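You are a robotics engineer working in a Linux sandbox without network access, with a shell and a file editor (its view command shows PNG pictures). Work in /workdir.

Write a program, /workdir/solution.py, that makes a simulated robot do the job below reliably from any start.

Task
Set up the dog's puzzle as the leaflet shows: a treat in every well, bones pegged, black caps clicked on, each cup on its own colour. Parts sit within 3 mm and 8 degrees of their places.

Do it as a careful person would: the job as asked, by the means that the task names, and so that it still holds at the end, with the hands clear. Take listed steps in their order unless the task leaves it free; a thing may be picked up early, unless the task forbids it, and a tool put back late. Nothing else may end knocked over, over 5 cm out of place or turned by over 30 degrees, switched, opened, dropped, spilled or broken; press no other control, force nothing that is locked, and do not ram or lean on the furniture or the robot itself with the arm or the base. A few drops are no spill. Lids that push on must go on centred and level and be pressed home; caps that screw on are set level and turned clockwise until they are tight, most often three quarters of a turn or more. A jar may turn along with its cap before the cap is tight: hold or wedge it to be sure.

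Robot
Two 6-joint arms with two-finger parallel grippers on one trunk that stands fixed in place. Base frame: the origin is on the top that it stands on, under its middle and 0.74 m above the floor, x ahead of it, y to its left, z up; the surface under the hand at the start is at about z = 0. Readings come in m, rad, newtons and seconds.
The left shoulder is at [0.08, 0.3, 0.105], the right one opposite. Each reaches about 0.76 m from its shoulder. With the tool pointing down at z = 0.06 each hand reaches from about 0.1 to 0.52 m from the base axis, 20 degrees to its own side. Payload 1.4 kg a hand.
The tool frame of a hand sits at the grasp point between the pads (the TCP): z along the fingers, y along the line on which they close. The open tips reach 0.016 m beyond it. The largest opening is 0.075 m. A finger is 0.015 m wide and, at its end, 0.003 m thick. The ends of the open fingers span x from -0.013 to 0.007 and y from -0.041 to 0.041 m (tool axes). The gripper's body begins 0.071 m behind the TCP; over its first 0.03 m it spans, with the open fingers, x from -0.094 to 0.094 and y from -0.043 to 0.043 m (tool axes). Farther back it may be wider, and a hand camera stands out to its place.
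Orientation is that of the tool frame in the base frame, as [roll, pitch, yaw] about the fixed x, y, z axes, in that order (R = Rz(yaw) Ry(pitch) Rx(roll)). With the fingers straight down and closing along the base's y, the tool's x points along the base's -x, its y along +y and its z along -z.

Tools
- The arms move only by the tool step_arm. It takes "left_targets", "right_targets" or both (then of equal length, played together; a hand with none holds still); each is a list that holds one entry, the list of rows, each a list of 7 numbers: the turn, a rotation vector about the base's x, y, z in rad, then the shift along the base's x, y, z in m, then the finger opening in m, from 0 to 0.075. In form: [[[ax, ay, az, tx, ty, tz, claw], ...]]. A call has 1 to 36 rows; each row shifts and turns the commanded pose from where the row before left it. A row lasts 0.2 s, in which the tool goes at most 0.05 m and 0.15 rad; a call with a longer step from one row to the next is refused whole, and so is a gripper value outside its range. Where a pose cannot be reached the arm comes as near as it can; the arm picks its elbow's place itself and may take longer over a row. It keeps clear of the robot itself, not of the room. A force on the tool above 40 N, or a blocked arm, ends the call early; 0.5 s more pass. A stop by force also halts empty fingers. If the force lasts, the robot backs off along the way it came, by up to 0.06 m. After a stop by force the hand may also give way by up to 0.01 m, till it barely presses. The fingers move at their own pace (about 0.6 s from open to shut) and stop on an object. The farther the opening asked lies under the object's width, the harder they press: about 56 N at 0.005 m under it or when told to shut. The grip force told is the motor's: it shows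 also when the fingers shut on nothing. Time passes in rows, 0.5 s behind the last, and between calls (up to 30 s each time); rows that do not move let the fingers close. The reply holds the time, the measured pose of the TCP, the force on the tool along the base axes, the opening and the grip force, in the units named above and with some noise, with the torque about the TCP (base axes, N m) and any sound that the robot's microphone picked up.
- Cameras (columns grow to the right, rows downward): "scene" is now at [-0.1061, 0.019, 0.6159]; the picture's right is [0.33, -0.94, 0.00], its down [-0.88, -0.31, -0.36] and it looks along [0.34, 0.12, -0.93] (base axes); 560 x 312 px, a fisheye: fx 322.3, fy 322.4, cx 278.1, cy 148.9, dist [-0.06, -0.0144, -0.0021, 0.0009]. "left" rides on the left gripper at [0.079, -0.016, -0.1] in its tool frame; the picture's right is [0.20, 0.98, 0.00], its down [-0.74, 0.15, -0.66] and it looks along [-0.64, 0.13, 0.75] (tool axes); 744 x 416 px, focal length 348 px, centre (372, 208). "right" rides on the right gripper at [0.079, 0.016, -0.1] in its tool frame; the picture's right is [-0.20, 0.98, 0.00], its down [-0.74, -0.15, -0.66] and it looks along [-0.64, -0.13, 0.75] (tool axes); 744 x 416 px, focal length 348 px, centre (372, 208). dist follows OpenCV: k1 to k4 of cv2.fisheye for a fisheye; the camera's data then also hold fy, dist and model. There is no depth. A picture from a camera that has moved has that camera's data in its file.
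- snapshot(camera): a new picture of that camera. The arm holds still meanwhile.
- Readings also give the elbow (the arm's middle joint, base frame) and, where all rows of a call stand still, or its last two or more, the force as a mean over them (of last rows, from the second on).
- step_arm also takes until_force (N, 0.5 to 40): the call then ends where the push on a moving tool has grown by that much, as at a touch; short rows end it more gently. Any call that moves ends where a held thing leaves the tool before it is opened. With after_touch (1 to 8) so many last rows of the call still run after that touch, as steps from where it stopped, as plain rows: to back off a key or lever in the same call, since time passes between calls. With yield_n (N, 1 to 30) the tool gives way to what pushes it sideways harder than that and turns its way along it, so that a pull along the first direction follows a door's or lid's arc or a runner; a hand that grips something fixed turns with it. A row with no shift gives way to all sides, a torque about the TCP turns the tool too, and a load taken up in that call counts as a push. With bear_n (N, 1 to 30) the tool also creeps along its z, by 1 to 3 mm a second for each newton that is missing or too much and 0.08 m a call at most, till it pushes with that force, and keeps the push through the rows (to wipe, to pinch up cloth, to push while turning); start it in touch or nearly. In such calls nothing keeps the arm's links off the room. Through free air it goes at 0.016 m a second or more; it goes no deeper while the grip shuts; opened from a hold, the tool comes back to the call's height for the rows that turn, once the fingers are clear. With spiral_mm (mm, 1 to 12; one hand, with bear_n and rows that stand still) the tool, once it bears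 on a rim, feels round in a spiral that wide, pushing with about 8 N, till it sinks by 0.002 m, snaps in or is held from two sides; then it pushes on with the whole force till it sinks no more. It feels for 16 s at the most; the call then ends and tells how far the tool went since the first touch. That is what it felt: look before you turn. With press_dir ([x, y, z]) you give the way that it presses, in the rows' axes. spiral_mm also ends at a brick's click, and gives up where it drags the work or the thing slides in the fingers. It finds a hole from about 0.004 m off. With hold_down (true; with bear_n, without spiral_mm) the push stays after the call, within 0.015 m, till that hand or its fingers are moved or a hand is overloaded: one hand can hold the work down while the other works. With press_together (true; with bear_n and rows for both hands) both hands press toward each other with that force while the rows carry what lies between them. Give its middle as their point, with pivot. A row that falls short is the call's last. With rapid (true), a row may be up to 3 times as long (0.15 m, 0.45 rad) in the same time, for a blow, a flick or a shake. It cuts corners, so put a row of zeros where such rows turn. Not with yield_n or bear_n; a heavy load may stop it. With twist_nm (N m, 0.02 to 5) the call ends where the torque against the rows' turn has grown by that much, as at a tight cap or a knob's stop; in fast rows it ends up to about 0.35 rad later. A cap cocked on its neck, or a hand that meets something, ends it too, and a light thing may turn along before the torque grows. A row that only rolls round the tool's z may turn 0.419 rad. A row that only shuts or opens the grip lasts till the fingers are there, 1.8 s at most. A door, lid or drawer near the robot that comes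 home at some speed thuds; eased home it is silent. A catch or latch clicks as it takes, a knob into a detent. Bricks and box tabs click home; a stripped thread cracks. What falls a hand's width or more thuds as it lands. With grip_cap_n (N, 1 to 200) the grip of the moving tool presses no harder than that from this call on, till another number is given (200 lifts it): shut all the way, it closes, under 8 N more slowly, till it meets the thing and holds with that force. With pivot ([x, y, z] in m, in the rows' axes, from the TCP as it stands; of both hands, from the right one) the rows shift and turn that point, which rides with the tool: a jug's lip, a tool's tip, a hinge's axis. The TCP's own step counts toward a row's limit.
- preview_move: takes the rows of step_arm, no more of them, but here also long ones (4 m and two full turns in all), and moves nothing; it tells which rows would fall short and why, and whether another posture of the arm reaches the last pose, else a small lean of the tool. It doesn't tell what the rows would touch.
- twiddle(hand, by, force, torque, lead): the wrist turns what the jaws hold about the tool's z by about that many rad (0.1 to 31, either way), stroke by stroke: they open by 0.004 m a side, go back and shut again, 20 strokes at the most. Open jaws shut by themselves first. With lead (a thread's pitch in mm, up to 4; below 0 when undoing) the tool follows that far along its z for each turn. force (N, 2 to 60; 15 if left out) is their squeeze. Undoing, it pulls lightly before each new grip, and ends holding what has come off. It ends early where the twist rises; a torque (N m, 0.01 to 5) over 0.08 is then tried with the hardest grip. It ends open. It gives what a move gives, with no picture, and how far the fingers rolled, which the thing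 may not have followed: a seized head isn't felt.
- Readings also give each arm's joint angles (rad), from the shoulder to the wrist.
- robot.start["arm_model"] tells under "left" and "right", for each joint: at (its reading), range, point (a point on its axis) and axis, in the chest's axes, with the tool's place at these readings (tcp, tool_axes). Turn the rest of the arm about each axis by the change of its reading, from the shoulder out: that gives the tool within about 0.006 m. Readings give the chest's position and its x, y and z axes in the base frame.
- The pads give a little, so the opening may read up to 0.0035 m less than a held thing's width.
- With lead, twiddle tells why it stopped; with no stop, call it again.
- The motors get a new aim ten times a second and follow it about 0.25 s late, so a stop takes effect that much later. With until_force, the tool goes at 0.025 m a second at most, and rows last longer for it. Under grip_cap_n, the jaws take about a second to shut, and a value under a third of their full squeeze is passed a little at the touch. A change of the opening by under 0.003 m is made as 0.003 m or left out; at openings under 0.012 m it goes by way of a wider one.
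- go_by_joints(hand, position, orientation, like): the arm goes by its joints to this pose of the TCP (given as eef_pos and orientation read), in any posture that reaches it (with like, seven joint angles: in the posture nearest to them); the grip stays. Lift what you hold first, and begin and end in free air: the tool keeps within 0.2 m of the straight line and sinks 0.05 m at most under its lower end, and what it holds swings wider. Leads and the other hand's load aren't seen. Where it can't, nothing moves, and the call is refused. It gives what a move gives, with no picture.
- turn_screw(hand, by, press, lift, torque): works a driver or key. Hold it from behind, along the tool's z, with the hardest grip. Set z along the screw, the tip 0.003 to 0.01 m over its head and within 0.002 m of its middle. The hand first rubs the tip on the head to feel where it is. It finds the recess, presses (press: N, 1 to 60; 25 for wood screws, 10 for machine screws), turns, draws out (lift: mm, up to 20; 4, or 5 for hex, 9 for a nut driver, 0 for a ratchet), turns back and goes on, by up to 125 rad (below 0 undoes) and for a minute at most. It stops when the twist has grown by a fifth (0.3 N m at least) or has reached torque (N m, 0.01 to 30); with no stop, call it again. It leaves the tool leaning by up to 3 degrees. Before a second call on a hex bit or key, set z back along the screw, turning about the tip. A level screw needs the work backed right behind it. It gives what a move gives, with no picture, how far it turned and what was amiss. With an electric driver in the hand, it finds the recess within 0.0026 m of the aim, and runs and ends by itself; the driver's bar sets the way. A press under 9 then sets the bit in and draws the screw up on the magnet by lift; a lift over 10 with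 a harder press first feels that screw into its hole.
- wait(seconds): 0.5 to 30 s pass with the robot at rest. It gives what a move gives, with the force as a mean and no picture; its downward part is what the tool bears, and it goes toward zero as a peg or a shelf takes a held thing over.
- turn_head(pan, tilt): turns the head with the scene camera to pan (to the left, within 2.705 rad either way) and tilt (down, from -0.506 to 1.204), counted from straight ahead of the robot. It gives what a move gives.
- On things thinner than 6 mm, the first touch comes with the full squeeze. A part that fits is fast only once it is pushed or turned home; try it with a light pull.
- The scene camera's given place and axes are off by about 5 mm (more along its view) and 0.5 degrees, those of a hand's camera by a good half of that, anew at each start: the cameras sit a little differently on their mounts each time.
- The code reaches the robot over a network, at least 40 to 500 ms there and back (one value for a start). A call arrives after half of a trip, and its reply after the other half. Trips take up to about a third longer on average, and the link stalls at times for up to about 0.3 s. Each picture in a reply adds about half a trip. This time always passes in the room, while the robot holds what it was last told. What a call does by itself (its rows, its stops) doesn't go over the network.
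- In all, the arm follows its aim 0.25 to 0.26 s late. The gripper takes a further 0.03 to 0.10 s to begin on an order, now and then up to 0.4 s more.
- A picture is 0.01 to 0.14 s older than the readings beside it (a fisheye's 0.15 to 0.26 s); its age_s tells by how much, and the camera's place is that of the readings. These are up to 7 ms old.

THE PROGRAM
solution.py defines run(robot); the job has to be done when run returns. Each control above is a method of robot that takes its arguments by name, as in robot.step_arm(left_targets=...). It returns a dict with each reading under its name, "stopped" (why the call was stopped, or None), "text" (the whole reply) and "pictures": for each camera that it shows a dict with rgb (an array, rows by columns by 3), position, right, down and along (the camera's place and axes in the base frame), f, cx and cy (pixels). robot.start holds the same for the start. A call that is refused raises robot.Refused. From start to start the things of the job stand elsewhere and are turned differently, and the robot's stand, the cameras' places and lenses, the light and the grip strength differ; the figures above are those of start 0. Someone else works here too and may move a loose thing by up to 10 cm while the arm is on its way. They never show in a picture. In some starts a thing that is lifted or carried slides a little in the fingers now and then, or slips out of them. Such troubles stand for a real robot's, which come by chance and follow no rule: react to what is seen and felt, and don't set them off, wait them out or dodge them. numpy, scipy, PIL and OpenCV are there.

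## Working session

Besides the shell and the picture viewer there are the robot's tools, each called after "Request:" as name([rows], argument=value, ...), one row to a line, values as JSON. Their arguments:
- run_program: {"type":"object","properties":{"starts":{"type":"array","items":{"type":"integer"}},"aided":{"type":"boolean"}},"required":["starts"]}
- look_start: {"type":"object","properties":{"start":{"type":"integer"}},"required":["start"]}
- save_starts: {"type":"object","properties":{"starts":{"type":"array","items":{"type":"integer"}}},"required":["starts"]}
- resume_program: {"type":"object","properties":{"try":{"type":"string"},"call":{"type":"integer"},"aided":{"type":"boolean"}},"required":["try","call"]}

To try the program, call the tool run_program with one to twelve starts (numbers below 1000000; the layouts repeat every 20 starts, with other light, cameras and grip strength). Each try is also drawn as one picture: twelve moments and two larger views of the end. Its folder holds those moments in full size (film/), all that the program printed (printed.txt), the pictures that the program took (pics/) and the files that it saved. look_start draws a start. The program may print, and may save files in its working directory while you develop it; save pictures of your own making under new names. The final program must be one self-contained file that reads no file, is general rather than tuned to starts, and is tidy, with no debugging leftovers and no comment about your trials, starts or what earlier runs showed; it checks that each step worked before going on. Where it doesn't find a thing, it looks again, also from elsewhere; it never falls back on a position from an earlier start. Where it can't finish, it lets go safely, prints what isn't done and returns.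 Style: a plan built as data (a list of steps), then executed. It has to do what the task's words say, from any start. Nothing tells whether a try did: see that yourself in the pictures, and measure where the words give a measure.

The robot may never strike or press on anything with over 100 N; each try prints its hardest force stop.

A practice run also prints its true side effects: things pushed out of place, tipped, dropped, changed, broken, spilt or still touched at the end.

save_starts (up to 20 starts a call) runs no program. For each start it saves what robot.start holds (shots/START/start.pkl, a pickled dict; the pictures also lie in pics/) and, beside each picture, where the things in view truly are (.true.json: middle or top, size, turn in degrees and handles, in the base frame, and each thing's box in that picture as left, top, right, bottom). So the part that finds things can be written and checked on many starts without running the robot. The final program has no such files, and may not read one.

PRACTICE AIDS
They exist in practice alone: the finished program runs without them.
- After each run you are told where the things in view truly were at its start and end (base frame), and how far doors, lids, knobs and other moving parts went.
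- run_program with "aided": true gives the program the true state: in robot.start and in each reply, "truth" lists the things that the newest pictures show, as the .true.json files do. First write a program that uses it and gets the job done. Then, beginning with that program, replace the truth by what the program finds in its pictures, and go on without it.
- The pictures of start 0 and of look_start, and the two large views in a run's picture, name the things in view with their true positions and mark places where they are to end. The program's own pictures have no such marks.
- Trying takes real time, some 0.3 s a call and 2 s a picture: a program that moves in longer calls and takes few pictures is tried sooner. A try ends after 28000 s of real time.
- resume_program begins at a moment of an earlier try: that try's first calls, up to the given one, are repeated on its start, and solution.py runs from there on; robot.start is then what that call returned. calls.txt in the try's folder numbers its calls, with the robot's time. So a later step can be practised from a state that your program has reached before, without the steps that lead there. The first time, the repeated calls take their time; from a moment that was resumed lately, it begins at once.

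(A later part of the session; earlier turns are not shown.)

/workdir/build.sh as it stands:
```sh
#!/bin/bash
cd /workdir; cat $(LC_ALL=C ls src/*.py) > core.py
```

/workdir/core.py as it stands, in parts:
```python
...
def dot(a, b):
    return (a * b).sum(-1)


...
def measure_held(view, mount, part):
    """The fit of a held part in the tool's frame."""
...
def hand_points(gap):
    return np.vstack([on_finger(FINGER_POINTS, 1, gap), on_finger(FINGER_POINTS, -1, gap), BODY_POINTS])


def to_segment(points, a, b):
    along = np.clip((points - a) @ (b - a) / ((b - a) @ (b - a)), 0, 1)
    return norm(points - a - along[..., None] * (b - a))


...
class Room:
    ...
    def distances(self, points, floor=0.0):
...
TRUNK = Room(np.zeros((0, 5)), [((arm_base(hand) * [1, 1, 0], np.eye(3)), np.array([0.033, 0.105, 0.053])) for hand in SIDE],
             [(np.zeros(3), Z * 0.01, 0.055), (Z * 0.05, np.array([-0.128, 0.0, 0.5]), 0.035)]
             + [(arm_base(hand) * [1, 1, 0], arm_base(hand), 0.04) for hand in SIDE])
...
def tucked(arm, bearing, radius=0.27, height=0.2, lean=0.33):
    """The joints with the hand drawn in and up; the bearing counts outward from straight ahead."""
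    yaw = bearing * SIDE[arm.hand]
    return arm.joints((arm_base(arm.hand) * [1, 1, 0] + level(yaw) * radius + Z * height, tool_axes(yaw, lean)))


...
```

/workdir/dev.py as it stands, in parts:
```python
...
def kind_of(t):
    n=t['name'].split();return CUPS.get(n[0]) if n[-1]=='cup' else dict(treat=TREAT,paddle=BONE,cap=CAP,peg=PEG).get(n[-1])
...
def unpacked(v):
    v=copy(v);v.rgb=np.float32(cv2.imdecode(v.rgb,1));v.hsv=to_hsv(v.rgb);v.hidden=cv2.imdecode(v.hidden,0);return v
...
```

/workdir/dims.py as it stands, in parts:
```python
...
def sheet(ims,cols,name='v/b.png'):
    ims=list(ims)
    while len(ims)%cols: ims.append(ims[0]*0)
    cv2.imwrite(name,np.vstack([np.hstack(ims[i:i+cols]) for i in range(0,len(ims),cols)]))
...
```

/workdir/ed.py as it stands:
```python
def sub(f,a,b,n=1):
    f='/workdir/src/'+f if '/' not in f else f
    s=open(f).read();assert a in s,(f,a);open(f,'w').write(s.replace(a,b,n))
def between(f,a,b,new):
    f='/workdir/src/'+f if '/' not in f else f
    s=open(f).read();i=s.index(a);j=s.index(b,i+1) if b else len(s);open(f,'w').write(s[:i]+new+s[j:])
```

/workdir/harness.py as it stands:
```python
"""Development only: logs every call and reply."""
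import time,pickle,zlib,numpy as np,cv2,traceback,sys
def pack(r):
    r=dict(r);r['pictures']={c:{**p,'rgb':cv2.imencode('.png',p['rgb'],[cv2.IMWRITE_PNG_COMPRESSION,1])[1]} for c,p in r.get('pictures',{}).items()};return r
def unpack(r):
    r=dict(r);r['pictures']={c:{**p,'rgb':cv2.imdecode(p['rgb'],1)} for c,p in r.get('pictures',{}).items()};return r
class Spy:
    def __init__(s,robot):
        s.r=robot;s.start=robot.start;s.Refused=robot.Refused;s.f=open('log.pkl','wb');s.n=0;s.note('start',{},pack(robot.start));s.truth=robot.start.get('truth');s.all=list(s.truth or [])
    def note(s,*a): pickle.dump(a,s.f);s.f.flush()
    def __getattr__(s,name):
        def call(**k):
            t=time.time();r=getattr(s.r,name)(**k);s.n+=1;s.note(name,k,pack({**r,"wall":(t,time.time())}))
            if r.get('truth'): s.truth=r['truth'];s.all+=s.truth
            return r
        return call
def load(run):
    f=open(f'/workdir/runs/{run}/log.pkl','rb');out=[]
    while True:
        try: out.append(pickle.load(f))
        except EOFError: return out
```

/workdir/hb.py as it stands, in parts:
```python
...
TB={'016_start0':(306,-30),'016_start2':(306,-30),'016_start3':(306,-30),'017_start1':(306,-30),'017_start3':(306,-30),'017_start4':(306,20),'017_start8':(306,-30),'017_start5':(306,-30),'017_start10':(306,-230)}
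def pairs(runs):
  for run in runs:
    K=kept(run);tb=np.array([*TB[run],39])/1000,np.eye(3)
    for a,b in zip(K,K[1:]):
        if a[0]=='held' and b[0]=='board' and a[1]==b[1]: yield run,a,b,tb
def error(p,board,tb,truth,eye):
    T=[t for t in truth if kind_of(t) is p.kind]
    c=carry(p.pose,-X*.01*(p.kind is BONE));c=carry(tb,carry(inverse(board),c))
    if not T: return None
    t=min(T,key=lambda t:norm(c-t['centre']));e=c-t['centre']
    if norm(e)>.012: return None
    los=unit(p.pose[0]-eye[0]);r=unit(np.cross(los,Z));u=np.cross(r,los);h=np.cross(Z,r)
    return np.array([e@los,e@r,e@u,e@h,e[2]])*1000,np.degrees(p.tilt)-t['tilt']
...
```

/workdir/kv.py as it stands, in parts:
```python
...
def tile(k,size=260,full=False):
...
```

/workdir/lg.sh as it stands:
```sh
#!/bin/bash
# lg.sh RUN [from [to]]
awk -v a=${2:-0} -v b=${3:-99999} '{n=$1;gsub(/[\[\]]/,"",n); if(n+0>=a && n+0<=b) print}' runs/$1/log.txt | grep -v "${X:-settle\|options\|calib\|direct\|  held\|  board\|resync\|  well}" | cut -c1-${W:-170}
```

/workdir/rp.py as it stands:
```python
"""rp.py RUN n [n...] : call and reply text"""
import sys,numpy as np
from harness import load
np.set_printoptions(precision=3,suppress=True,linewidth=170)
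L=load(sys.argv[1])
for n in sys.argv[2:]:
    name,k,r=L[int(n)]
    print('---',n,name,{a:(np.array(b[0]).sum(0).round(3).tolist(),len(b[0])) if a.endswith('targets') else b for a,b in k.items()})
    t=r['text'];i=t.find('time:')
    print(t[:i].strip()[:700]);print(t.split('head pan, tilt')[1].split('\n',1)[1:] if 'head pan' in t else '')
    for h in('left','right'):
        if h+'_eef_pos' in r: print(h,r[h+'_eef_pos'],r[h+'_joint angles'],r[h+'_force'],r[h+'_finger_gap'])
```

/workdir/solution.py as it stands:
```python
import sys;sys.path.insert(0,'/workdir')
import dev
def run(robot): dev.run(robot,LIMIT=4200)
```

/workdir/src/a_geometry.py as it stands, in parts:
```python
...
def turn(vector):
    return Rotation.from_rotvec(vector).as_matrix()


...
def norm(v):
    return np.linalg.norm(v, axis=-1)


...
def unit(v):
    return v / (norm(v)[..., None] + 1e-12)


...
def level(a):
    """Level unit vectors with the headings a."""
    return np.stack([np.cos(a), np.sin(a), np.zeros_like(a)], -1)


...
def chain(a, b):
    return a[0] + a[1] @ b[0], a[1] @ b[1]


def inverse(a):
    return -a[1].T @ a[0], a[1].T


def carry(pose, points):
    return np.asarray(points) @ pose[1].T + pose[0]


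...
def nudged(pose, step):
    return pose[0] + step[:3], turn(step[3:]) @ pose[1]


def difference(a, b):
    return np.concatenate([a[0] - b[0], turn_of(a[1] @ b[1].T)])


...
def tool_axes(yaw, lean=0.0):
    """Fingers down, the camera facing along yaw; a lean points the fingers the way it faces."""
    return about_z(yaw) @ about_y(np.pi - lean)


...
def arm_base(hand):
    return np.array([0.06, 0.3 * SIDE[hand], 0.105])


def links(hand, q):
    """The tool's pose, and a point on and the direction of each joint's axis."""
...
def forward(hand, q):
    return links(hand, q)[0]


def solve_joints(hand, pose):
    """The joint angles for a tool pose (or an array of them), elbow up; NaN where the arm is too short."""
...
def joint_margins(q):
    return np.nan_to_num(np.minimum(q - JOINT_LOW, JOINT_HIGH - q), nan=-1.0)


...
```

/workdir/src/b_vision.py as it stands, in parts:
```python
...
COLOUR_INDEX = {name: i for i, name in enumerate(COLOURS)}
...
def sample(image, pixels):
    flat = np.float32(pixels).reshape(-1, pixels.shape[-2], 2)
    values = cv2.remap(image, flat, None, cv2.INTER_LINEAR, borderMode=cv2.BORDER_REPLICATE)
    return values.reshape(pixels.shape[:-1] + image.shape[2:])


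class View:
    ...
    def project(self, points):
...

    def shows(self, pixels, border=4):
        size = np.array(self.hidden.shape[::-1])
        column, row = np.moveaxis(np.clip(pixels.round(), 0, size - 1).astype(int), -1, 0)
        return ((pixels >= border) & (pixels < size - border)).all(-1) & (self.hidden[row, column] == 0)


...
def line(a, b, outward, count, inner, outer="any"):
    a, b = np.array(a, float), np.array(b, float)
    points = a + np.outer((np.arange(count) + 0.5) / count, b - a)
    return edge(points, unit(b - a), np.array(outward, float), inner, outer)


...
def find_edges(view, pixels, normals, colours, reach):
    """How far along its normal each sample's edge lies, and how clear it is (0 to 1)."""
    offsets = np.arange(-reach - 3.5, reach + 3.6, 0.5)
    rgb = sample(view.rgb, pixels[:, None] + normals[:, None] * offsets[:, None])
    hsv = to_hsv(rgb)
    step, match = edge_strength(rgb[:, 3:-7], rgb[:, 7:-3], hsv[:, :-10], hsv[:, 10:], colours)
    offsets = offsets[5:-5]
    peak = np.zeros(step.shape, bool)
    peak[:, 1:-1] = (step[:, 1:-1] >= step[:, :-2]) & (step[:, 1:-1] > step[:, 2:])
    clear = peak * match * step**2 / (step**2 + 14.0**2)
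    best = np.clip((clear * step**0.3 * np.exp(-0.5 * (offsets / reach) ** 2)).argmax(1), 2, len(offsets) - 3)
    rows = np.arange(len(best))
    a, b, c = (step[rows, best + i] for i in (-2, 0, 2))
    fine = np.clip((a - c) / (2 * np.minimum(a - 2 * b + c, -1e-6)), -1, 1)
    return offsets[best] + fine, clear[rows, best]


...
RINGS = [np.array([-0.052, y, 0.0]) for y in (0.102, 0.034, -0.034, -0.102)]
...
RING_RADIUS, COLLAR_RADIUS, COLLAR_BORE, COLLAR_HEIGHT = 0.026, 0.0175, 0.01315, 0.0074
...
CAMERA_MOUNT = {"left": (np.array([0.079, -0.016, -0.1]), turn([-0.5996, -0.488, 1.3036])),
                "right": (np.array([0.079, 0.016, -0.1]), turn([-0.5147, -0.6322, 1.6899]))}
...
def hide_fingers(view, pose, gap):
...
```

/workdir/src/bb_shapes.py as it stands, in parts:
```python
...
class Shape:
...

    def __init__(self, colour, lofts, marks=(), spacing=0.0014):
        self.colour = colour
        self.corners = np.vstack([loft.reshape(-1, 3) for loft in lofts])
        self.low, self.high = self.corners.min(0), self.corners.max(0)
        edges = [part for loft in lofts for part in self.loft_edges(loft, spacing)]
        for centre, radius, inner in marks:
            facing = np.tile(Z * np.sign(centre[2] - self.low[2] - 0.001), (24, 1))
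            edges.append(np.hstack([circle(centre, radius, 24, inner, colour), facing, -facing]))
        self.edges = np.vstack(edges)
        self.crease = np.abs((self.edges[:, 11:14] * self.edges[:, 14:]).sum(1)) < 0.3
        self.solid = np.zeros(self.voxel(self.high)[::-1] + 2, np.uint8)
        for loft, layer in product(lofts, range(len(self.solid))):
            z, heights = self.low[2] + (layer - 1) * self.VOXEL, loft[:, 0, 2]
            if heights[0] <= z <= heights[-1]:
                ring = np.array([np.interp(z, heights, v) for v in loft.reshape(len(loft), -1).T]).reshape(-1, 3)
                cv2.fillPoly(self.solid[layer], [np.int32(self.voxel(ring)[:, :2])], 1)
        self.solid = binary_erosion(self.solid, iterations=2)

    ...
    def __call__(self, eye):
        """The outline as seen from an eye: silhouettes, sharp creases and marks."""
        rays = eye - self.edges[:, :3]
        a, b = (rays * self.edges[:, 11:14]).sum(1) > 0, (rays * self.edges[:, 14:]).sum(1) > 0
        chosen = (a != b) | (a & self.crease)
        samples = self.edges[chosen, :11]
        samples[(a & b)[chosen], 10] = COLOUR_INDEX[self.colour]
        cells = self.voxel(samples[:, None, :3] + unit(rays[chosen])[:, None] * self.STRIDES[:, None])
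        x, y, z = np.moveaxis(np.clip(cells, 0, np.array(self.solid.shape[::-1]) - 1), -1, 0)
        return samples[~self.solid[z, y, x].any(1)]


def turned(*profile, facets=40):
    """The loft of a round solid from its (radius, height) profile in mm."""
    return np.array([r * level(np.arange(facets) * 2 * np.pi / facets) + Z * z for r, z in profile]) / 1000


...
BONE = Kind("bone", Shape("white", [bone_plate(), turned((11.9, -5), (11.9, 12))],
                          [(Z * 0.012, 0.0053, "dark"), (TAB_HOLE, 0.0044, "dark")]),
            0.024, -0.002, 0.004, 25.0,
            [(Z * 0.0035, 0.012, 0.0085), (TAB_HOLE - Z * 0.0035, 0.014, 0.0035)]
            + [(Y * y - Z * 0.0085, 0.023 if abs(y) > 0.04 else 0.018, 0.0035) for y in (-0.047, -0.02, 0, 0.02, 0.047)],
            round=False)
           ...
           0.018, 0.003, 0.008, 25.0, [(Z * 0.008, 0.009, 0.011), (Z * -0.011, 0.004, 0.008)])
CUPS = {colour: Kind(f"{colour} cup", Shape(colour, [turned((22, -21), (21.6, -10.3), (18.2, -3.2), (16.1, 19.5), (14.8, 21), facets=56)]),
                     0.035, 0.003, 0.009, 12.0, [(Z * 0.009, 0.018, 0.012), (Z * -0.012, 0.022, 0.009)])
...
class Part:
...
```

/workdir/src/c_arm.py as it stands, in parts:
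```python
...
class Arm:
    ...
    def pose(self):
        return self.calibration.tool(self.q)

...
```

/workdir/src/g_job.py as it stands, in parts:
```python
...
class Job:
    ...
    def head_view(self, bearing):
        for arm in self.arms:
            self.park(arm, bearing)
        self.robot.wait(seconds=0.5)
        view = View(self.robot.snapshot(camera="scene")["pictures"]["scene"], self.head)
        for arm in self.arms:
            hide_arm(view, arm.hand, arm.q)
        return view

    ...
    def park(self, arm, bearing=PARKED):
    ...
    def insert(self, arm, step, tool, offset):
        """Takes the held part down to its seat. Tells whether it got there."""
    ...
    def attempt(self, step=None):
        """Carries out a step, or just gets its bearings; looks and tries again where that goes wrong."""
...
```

View /workdir/v/b.png

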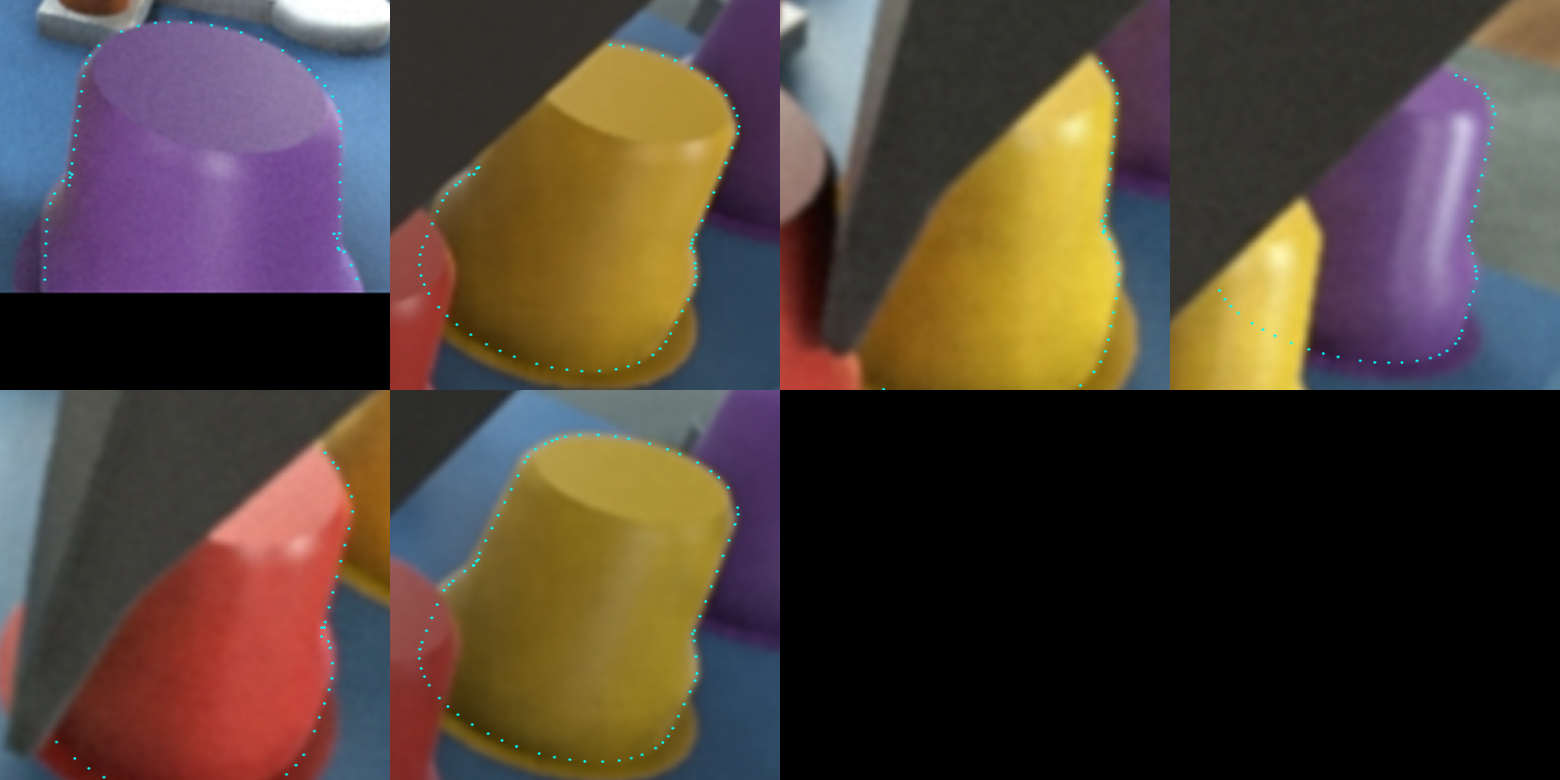

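```bash
cd /workdir; python3 - <<'E'
from ed import *
sub('bb_shapes.py','def __init__(self, colour, lofts, marks=(), spacing=0.0014):','def __init__(self, colour, lofts, marks=(), glossy=False, spacing=0.0014):')
sub('bb_shapes.py','''        self.crease = np.abs((self.edges[:, 11:14] * self.edges[:, 14:]).sum(1)) < 0.3
''','''        self.rim = glossy & (self.edges[:, 16] == 1)
        self.crease = self.rim | (np.abs(dot(self.edges[:, 11:14], self.edges[:, 14:])) < 0.3)
''')
sub('bb_shapes.py','''        a, b = (rays * self.edges[:, 11:14]).sum(1) > 0, (rays * self.edges[:, 14:]).sum(1) > 0
        chosen = (a != b) | (a & self.crease)
        samples = self.edges[chosen, :11]
''','''        a, b = dot(rays, self.edges[:, 11:14]) > 0, dot(rays, self.edges[:, 14:]) > 0
        chosen = (a != b) | (a & self.crease)
        samples = self.edges[chosen, :11]
        samples[(a & b & self.rim)[chosen], 9] = COLOUR_INDEX["any"]
''')
sub('bb_shapes.py','''[turned((22, -21), (21.6, -10.3), (18.2, -3.2), (16.1, 19.5), (14.8, 21), facets=56)]),''','''[turned((22, -21), (22, -10.2), (18.2, -2.5), (16.1, 19.5), (14.8, 21), facets=56)],
                                           glossy=True),''')
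sub('b_vision.py','''    rgb = sample(view.rgb, pixels[:, None] + normals[:, None] * offsets[:, None])
''','''    across = pixels[:, None] + normals[:, None] * offsets[:, None]
    rgb = sample(view.rgb, across)
''')
sub('b_vision.py','''    clear = peak * match * step**2''','''    clear = peak * view.shows(across[:, 5:-5], border=0) * match * step**2''')
sub('b_vision.py','''    def shows(self''','''    def hide_line(self, points):
        """Masks a closed line."""
        cv2.polylines(self.hidden, [np.int32(np.clip(self.project(points), -5000, 5000).round())], True, 1, 3)

    def shows(self''')
E
./build.sh; cat > hc.py <<'E'
from hb import *
import kv
from dims import sheet
rng=np.random.default_rng(0);E=collections.defaultdict(list);T=[]
kindname=sys.argv[1]
for run,a,b,tb in pairs(TB):
    p=a[3][0]
    if kindname not in p.kind.name: continue
    board=b[3][0][1];t=[t for t in a[4] if kind_of(t) is p.kind]
    if not t: continue
    t=min(t,key=lambda t:norm(p.pose[0]-t['centre']))
    if norm(p.pose[0]-t['centre'])>.04: continue
    v=unpacked(a[2]);hand='left' if v.project(v.pose[0]+v.pose[1]@CAMERA_MOUNT['left'][1].T@(np.array([0,0,0])-CAMERA_MOUNT['left'][0]))[0]<0 else None
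    L=globals().setdefault('L_'+run,None) or load(run);globals()['L_'+run]=L;hand=L[a[1]][1]['camera']
    mount=CAMERA_MOUNT[hand];tool=chain(v.pose,inverse(mount))
    v.hidden[:]=0;k=a[1]
    while hand+'_finger_gap' not in L[k][2]: k-=1
    hide_fingers(v,tool,L[k][2][hand+'_finger_gap'])
    true=carry(board,carry(inverse(tb),np.array(t['centre'])))+(p.pose[1]@X*.01 if p.kind is BONE else 0)
    prior=chain(inverse(tool),(true,np.eye(3) if p.kind.round else p.pose[1]))
    prior=nudged(prior,rng.normal(size=6)*[.001,.0002,.001,.01,.03,.01])
    for mask in (0,1):
        if mask:
            for ring in RINGS: v.hide_line(carry(board,ring+RING_RADIUS*level(np.arange(32)*np.pi/16)))
        f=measure_held(v,mount,Part(p.kind,prior));q=Part(p.kind,chain(tool,f.pose))
        r=error(q,board,tb,a[4],v.pose)
        if r:
            foot=carry(q.pose,-Z*q.kind.half)
            E[mask,run].append([*r[0],r[1],f.score])
            if mask and (abs(r[0][3])>1.5 or abs(r[1])>3): print(run,a[1],r[0],'%.1f %.2f'%(r[1],f.score),t['tilt']);T.append(kv.tile((a[0],a[1],a[2],[q],None,None)))
print('los right up | ahead z | tilt score')
for k in sorted(E): e=np.array(E[k]);print(k,len(e),np.median(e,0),'sd',e.std(0))
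if T: sheet(T[:24],6)
E
python3 hc.py cup
```

```text
Traceback (most recent call last):
  File "/workdir/hc.py", line 14, in <module>
    L=globals().setdefault('L_'+run,None) or load(run);globals()['L_'+run]=L;hand=L[a[1]][1]['camera']
                                             ^^^^
NameError: name 'load' is not defined. Did you mean: 'board'?
```

```bash
cd /workdir; sed -i 's/^import kv$/import kv\nfrom harness import load/' hc.py; python3 hc.py cup
```

```text
017_start4 360 [-0.64  0.14 -0.25 -0.68  0.1 ] -4.3 0.45 5
017_start4 364 [-0.41  0.06  0.08 -0.32  0.27] -3.1 0.37 5
017_start4 369 [-0.35  0.05  0.24 -0.18  0.38] -4.0 0.44 12
017_start4 393 [-1.4   0.01  0.93 -0.94  1.39] -3.6 0.41 9
017_start4 398 [-1.09  0.29  0.44 -0.91  0.75] -3.9 0.32 5
017_start4 424 [-0.67 -0.15 -0.58 -0.89 -0.03] -3.6 0.30 4
017_start4 428 [-1.04 -0.32 -0.12 -0.89  0.55] -3.1 0.32 4
017_start4 499 [-2.91  0.11 -1.59 -3.04  1.33] -3.8 0.25 7
017_start4 506 [-0.27  0.19 -0.68 -0.71 -0.19] -4.7 0.29 8
017_start4 511 [-1.69 -0.02 -1.85 -2.48  0.32] -7.7 0.24 9
017_start4 516 [-1.94 -0.53 -0.58 -1.59  1.26] -4.1 0.30 6
017_start4 521 [-1.84 -0.02 -0.76 -1.62  1.16] -6.7 0.23 8
017_start4 562 [-1.79 -0.07 -0.6  -1.63  0.94] -4.5 0.28 8
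017_start4 580 [-1.5   0.04 -0.59 -1.54  0.46] -5.5 0.30 6
017_start4 584 [-1.12  0.3  -1.   -1.49 -0.12] -3.8 0.31 5
017_start4 610 [ 0.82  1.76  0.08  0.58 -0.58] -3.2 0.33 5
017_start8 341 [-1.62  0.5   0.31 -1.07  1.26] -4.7 0.30 11
017_start8 370 [-1.22 -0.22 -1.26 -1.75  0.12] -0.8 0.23 6
017_start8 374 [-1.85 -0.47 -0.37 -1.48  1.16] -4.1 0.29 6
los right up | ahead z | tilt score
(0, '016_start0') 4 [-0.8  -0.12  0.45 -0.18  0.94  0.21  0.39] sd [1.04 0.21 0.78 0.52 1.2  1.87 0.13]
(0, '016_start2') 4 [-1.35  0.12 -0.17 -0.89  0.89  0.22  0.38] sd [0.86 0.37 0.45 0.56 0.75 1.26 0.09]
(0, '016_start3') 1 [-1.32 -0.73 -0.13 -1.13  0.71 -0.98  0.43] sd [0. 0. 0. 0. 0. 0. 0.]
(0, '017_start4') 34 [-0.87  0.06 -0.2  -0.83  0.34 -2.7   0.37] sd [1.29 1.04 3.31 3.25 1.28 2.13 0.09]
(0, '017_start8') 18 [-0.96 -0.    0.15 -0.46  0.58  1.22  0.34] sd [0.76 0.44 2.13 1.94 1.07 2.31 0.09]
(1, '016_start0') 4 [-0.87 -0.11  0.45 -0.21  0.97  0.22  0.38] sd [1.09 0.21 0.79 0.54 1.25 1.89 0.13]
(1, '016_start2') 4 [-1.34  0.12 -0.16 -0.86  0.89  0.15  0.37] sd [0.86 0.39 0.44 0.54 0.76 1.22 0.09]
(1, '016_start3') 1 [-1.28 -0.72 -0.12 -1.09  0.69 -0.87  0.43] sd [0. 0. 0. 0. 0. 0. 0.]
(1, '017_start4') 34 [-0.85  0.06 -0.1  -0.66  0.42 -2.78  0.37] sd [0.89 0.45 0.61 0.87 0.63 2.21 0.07]
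(1, '017_start8') 18 [-0.9   0.01  0.2  -0.46  0.56  1.21  0.34] sd [0.67 0.31 0.41 0.64 0.49 2.08 0.09]
```

```bash
cd /workdir; python3 rp.py 017_start10 158 159 160 162 164; python3 rp.py 017_start4 311 312 313 314 315 | cut -c1-200; ./lg.sh 017_start4 305 330
```

```text
--- 158 step_arm {'right_targets': ([0.0, 0.0, 0.0, 0.0, 0.0, 0.0, 0.0], 5), 'grip_cap_n': 6.0}

[]
left [-0.1214, 0.5056, 0.2113] [-2.295, -0.024, 0.0, 1.491, 1.4, 1.59, 0.079] [0.4, -0.8, -0.8] 0.0324
right [0.1568, -0.0948, 0.0201] [1.477, -0.168, 0.0, 2.466, 0.728, 2.286, 1.304] [-0.7, 1.4, 0.2] 0.02
--- 159 step_arm {'right_targets': ([-0.001, -0.002, 0.002, 0.0, 0.0, 0.04, 0.0], 11)}

[]
left [-0.1214, 0.5056, 0.2113] [-2.295, -0.024, 0.0, 1.491, 1.4, 1.59, 0.079] [0.5, -0.9, -1.7] 0.0324
right [0.1565, -0.0945, 0.0597] [1.478, -0.232, 0.0, 2.346, 0.916, 2.286, 1.3] [-0.4, 0.5, 0.6] 0.02
--- 160 step_arm {'right_targets': ([-2.151, 0.626, 1.273, 0.101, -0.029, 0.027, 0.0], 29)}

[]
left [-0.1214, 0.5058, 0.2113] [-2.295, -0.024, 0.0, 1.489, 1.4, 1.59, 0.079] [0.4, -1.2, 0.8] 0.0324
right [0.2583, -0.1232, 0.0887] [1.286, 0.396, 0.0, 1.96, 1.34, 2.346, -0.894] [-0.5, -2.1, -0.6] 0.02
--- 162 step_arm {'right_targets': ([2.127, -0.577, -1.328, -0.101, 0.029, -0.028, 0.0], 29)}

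[]
left [-0.1215, 0.5059, 0.2113] [-2.295, -0.023, 0.0, 1.489, 1.4, 1.59, 0.079] [0.0, -0.3, -0.7] 0.0324
right [0.1573, -0.0926, 0.0605] [1.477, -0.234, 0.0, 2.344, 0.913, 2.288, 1.312] [0.6, 0.5, 0.4] 0.02
--- 164 step_arm {'right_targets': ([-0.002, 0.002, 0.0, -0.0, -0.001, -0.0, 0.0], 9)}

[]
left [-0.1215, 0.5059, 0.2113] [-2.295, -0.023, 0.0, 1.489, 1.4, 1.59, 0.079] [0.8, -1.1, -0.2] 0.0324
right [0.157, -0.0928, 0.0605] [1.478, -0.234, 0.0, 2.344, 0.913, 2.288, 1.312] [0.8, -0.3, -0.5] 0.02
--- 311 snapshot {'camera': 'right'}
take

--- 312 step_arm {'right_targets': ([-0.006, 0.002, 0.0, -0.001, -0.002, 0.02, 0.256], 9)}

[]
left [-0.1554, 0.5161, 0.219] [-2.363, -0.014, 0.0, 1.466, 1.292, 1.548, -0.023] [-0.6, -0.2, 0.0] 0.0321
right [0.3112, 0.0885, 0.103] [1.019, 0.6, 0.0, 1.126, 1.112, 1.815, 0.763] [1.0, 1.9, 0.3] 0.0284
--- 313 step_arm {'left_targets': ([-0.004, 0.03, -2.799, 0.49, -0.369, -0.0, 1.127], 35)}

[]
left [0.3582, 0.204, 0.2165] [0.304, 0.014, 0.0, 1.449, 1.281, 1.567, 0.037] [-1.6, 2.1, -1.1] 0.0321
right [0.311, 0.088, 0.103] [1.019, 0.6, 0.0, 1.126, 1.114, 1.815, 0.763] [0.5, 0.2, 0.3] 0.0284
--- 314 step_arm {'left_targets': ([-0.0, -0.0, -0.0, -0.001, 0.0, 0.036, 0.161], 5)}

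[]
left [0.3583, 0.204, 0.2165] [0.304, 0.014, 0.0, 1.449, 1.281, 1.567, 0.037] [-1.2, 1.2, -0.8] 0.0321
right [0.3111, 0.088, 0.1031] [1.019, 0.6, 0.0, 1.126, 1.114, 1.815, 0.763] [0.1, 1.1, 0.2] 0.0284
--- 315 go_by_joints {'hand': 'left', 'position': [0.35869165151515925, 0.2048799919631571, 0.21905848754095214], 'orientation': [-3.122341232328816, 0.4060970061040259, 2.8835319054511785], 'like': [

[]
left [0.3583, 0.2044, 0.2168] [0.302, 0.014, 0.0, 1.447, 1.283, 1.566, 0.037] [0.0, 0.6, 0.6] 0.0321
right [0.3111, 0.088, 0.1031] [1.019, 0.6, 0.0, 1.126, 1.114, 1.815, 0.763] [0.7, 0.5, 0.6] 0.0284
[305]    bear 4.0 {} [2.  3.8 5.6] []
[305]    then  [-0.1  0.1 10.1]
[305]    short [-0.1  0.1 10.1]
[306]    bear 3.0 {} [0.4 0.  1.8] []
[306]    then  [0.2 3.5 9.9]
[306]    short [0.2 3.5 9.9]
[307]    bear 7.0 {} [-0.1  1.2  9.3] []
[307]    then  [ 0.   3.6 -2.9]
[311]   seated peg 1 0.74 59 [ 1.3 -0.1 -1.2] [ 0.1 -0.  -0.6]
[311]     truth-found [  4.2 -16.6   0.4] tilt 0
[312] == peg 2 cpu 44
[313] !! peg 2: the left arm stopped: out of reach
[320] == peg 2 cpu 48
[330]   search 0.34 0.73 [487.3 -44.4  27.5]
```

```bash
cd /workdir; ls runs | tr '\n' ' '; python3 - <<'E'
from harness import load
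import glob,os
n=0
for run in sorted(glob.glob('/workdir/runs/00*')):
    r=run.split('/')[-1]
    if not os.path.exists(run+'/log.pkl'): continue
    P=[c for c in load(r) if c[0]=='preview_move']
    if P:
        print(r,len(P),list(P[0][2].keys()))
        for c in P[:40:13]: print('   ',c[2]['text'][:500].replace('\n',' | '))
E
cat surv.py | head -30; cat sv.py
```

```text
002_start1 003_start0 004_start0 005_start0 005_start9 006_start13 006_start14 006_start15 006_start6 007_start14 008_start1 008_start5 009_start0 010_start1 010_start7 011_start0 012_start0 013_start0 014_start0 015_start0 016_start0 016_start2 016_start3 016_start4 017_start1 017_start10 017_start14 017_start17 017_start3 017_start4 017_start5 017_start8 from dims import *
from harness import *
def views_of(run):
    L=load(run);last=None;V=[];T={}
    for n,k,r in L:
        if 'left_joint angles' in r: last=r
        if len(V)<2:
            for t in r.get('truth') or []: T[(t['name'],tuple(t['centre']))]=t
        if n=='snapshot' and k['camera']=='scene' and len(V)<2:
            v=View(unpack(r)['pictures']['scene'])
            for h in SIDE: hide_arm(v,h,np.delete(last[f'{h}_joint angles'],2))
            V.append(v)
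    return V,list(T.values())
if __name__=='__main__':
  ims=[]
  for run in sys.argv[1:]:
    V,T=views_of(run);V=V[::-1];t0=time.time()
    p,cols=find_board(V[0]);f=fit_board(V[0],board_outline(cols),p,spread(.02,.02,.006,.009,.009,.1),10,(-.04,0,.04))
    board=level_pose(f.pose,BOARD_TOP);cam=camera_seen(V[0],f,board)[0]
    for v in V: v.pose=cam
    tb=Table(V,board);t1=time.time()
    F=sorted([p for v in V for p in spot_parts(v,tb,board,KIT)],key=lambda p:-p.score);K=[]
    for p in F:
        if p.score>.2 and not any(overlap(p,o) for o in K): K.append(p)
    print(run,'mat',(tb.mat[0][0]-board[0])*1000,tb.mat[1]*1000,np.degrees(heading(tb.mat[0][1][:,0])).round(1),len(tb.boxes),len(tb.columns),round(t1-t0,1),round(time.time()-t1,1))
    for k in KIT: print('   ',k.name,' '.join('%.2f'%p.score for p in K if p.kind is k),end=';')
    print()
    im=np.uint8(from_above(V[0],.018)[0][...,::-1]).copy()
    for m,c in ((tb.top,(255,255,255)),(tb.clutter,(0,0,255)),(within(tb.mat,MAP),(0,255,0))): cv2.drawContours(im,cv2.findContours(np.uint8(m),cv2.RETR_LIST,cv2.CHAIN_APPROX_NONE)[0],-1,c,1)
    for p in K:
"""offline survey test"""
from kv import *
from surv import views_of
from harness import load
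class R: pass
def job_of(run):
    r=R();r.start=load(run)[0][2];job=Job(r);V,T=views_of(run);it=iter(V);job.head_view=lambda b:next(it);job.survey(True)
    for a in job.arms: a.q=tucked(a,2.35,.3,.21)
    return job,V,T
if __name__=='__main__':
  ims=[]
  for run in sys.argv[1:]:
    job,V,T=job_of(run);K=job.loose
    tr={id(p) for p in K for t in T if kind_of(t) is p.kind and norm(p.pose[0][:2]-t['centre'][:2])<.028}
    print(run,len(job.table.boxes),' | '.join(' '.join('%d%s'%(p.score*100,'' if id(p) in tr else '?') for p in [p for p in K if p.kind is k][:KIT[k]+2]) for k in KIT))
    v=V[1].seen_from(job.head);im=tile(('survey',0,packed(v),K,None,None))
    for m,c in ((job.table.clutter,(0,0,255)),(within(job.table.mat,MAP),(0,255,0))):
        for ct in cv2.findContours(np.uint8(m),cv2.RETR_LIST,cv2.CHAIN_APPROX_NONE)[0]: cv2.polylines(im,[np.int32(v.project(MAP[ct[:,0,1],ct[:,0,0]]+Z*.005)*1.33)],True,c,1)
    ims.append(im)
  sheet(ims[:6],2)
```

```bash
cd /workdir; cat > x_probe.py <<'E'
import sys;sys.path.insert(0,'/workdir')
import dev
from dev import *
def clear(hand,q,gap):
    pose,j,_=links(hand,q);own=carry(pose,hand_points(gap))
    return min(TRUNK.distances(own,floor=-1).min(),(to_segment(own,j[1],j[2])-.047).min())
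def main(job,N=45):
    job.attempt();rng=np.random.default_rng(int(abs(job.robot.start['left_eef_pos'][2])*1e6)+int(job.board[0][1]*1e6+1e6));out=[]
    while len(out)<N:
        arm=job.arms[rng.integers(2)];h=arm.hand
        c=[arm_base('left'),arm_base('right'),np.zeros(3)][rng.choice(3,p=[.42,.42,.16])]
        p=c*[1,1,0]+level(rng.uniform(-1.9,1.9))*rng.uniform(.06,.2)+Z*rng.uniform(.005,.04)
        R=turn(level(rng.uniform(0,6.3))*rng.uniform(0,.7))@tool_axes(rng.uniform(0,6.3))
        q=solve_joints(h,(p,R));gap=arm.opening
        if joint_margins(q).min()<.06 or not -.03<clear(h,q,gap)<-.002: continue
        best=None
        for d in unit(rng.normal(size=(12,3))+Z*.7):
            Q=np.array([solve_joints(h,(p+d*s,R)) for s in np.linspace(.066,0,23)])
            if joint_margins(Q).min()>.05 and clear(h,Q[0],gap)>.028 and d[2]>-.1: best=Q;break
        if best is None: continue
        t=tucked(arm,np.clip(-Q[0][0],-1.3,2),.35,.23,.7)
        path=np.vstack([np.linspace(arm.aim,t,7)[1:],np.linspace(t,Q[0],8)[1:-1],Q])
        if min(clear(h,x,gap) for x in path[:12])<.025: continue
        P=[forward(h,x) for x in [arm.aim,*path]];rows=[[*map(float,np.roll(difference(b,a),3)),gap] for a,b in zip(P,P[1:])]
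        try: r=job.robot.preview_move(**{h+'_targets':[rows]})
        except job.robot.Refused as e: print(e);out.append(None);continue
        out.append((h,gap,path,r['text']))
    pickle.dump(out,open('probe.pkl','wb'))
def run(robot): dev.run(robot,main=main)
E
cp x_probe.py solution.py; python3 - <<'E'
from ed import *
sub('g_job.py','''        for arm in self.arms:
            self.park(arm, bearing)
        self.robot.wait''','''        for arm in sorted(self.arms, key=lambda arm: -arm.q[0]):
            self.park(arm, bearing)
        self.robot.wait''')
E
./build.sh
```

```text
(no output)
```

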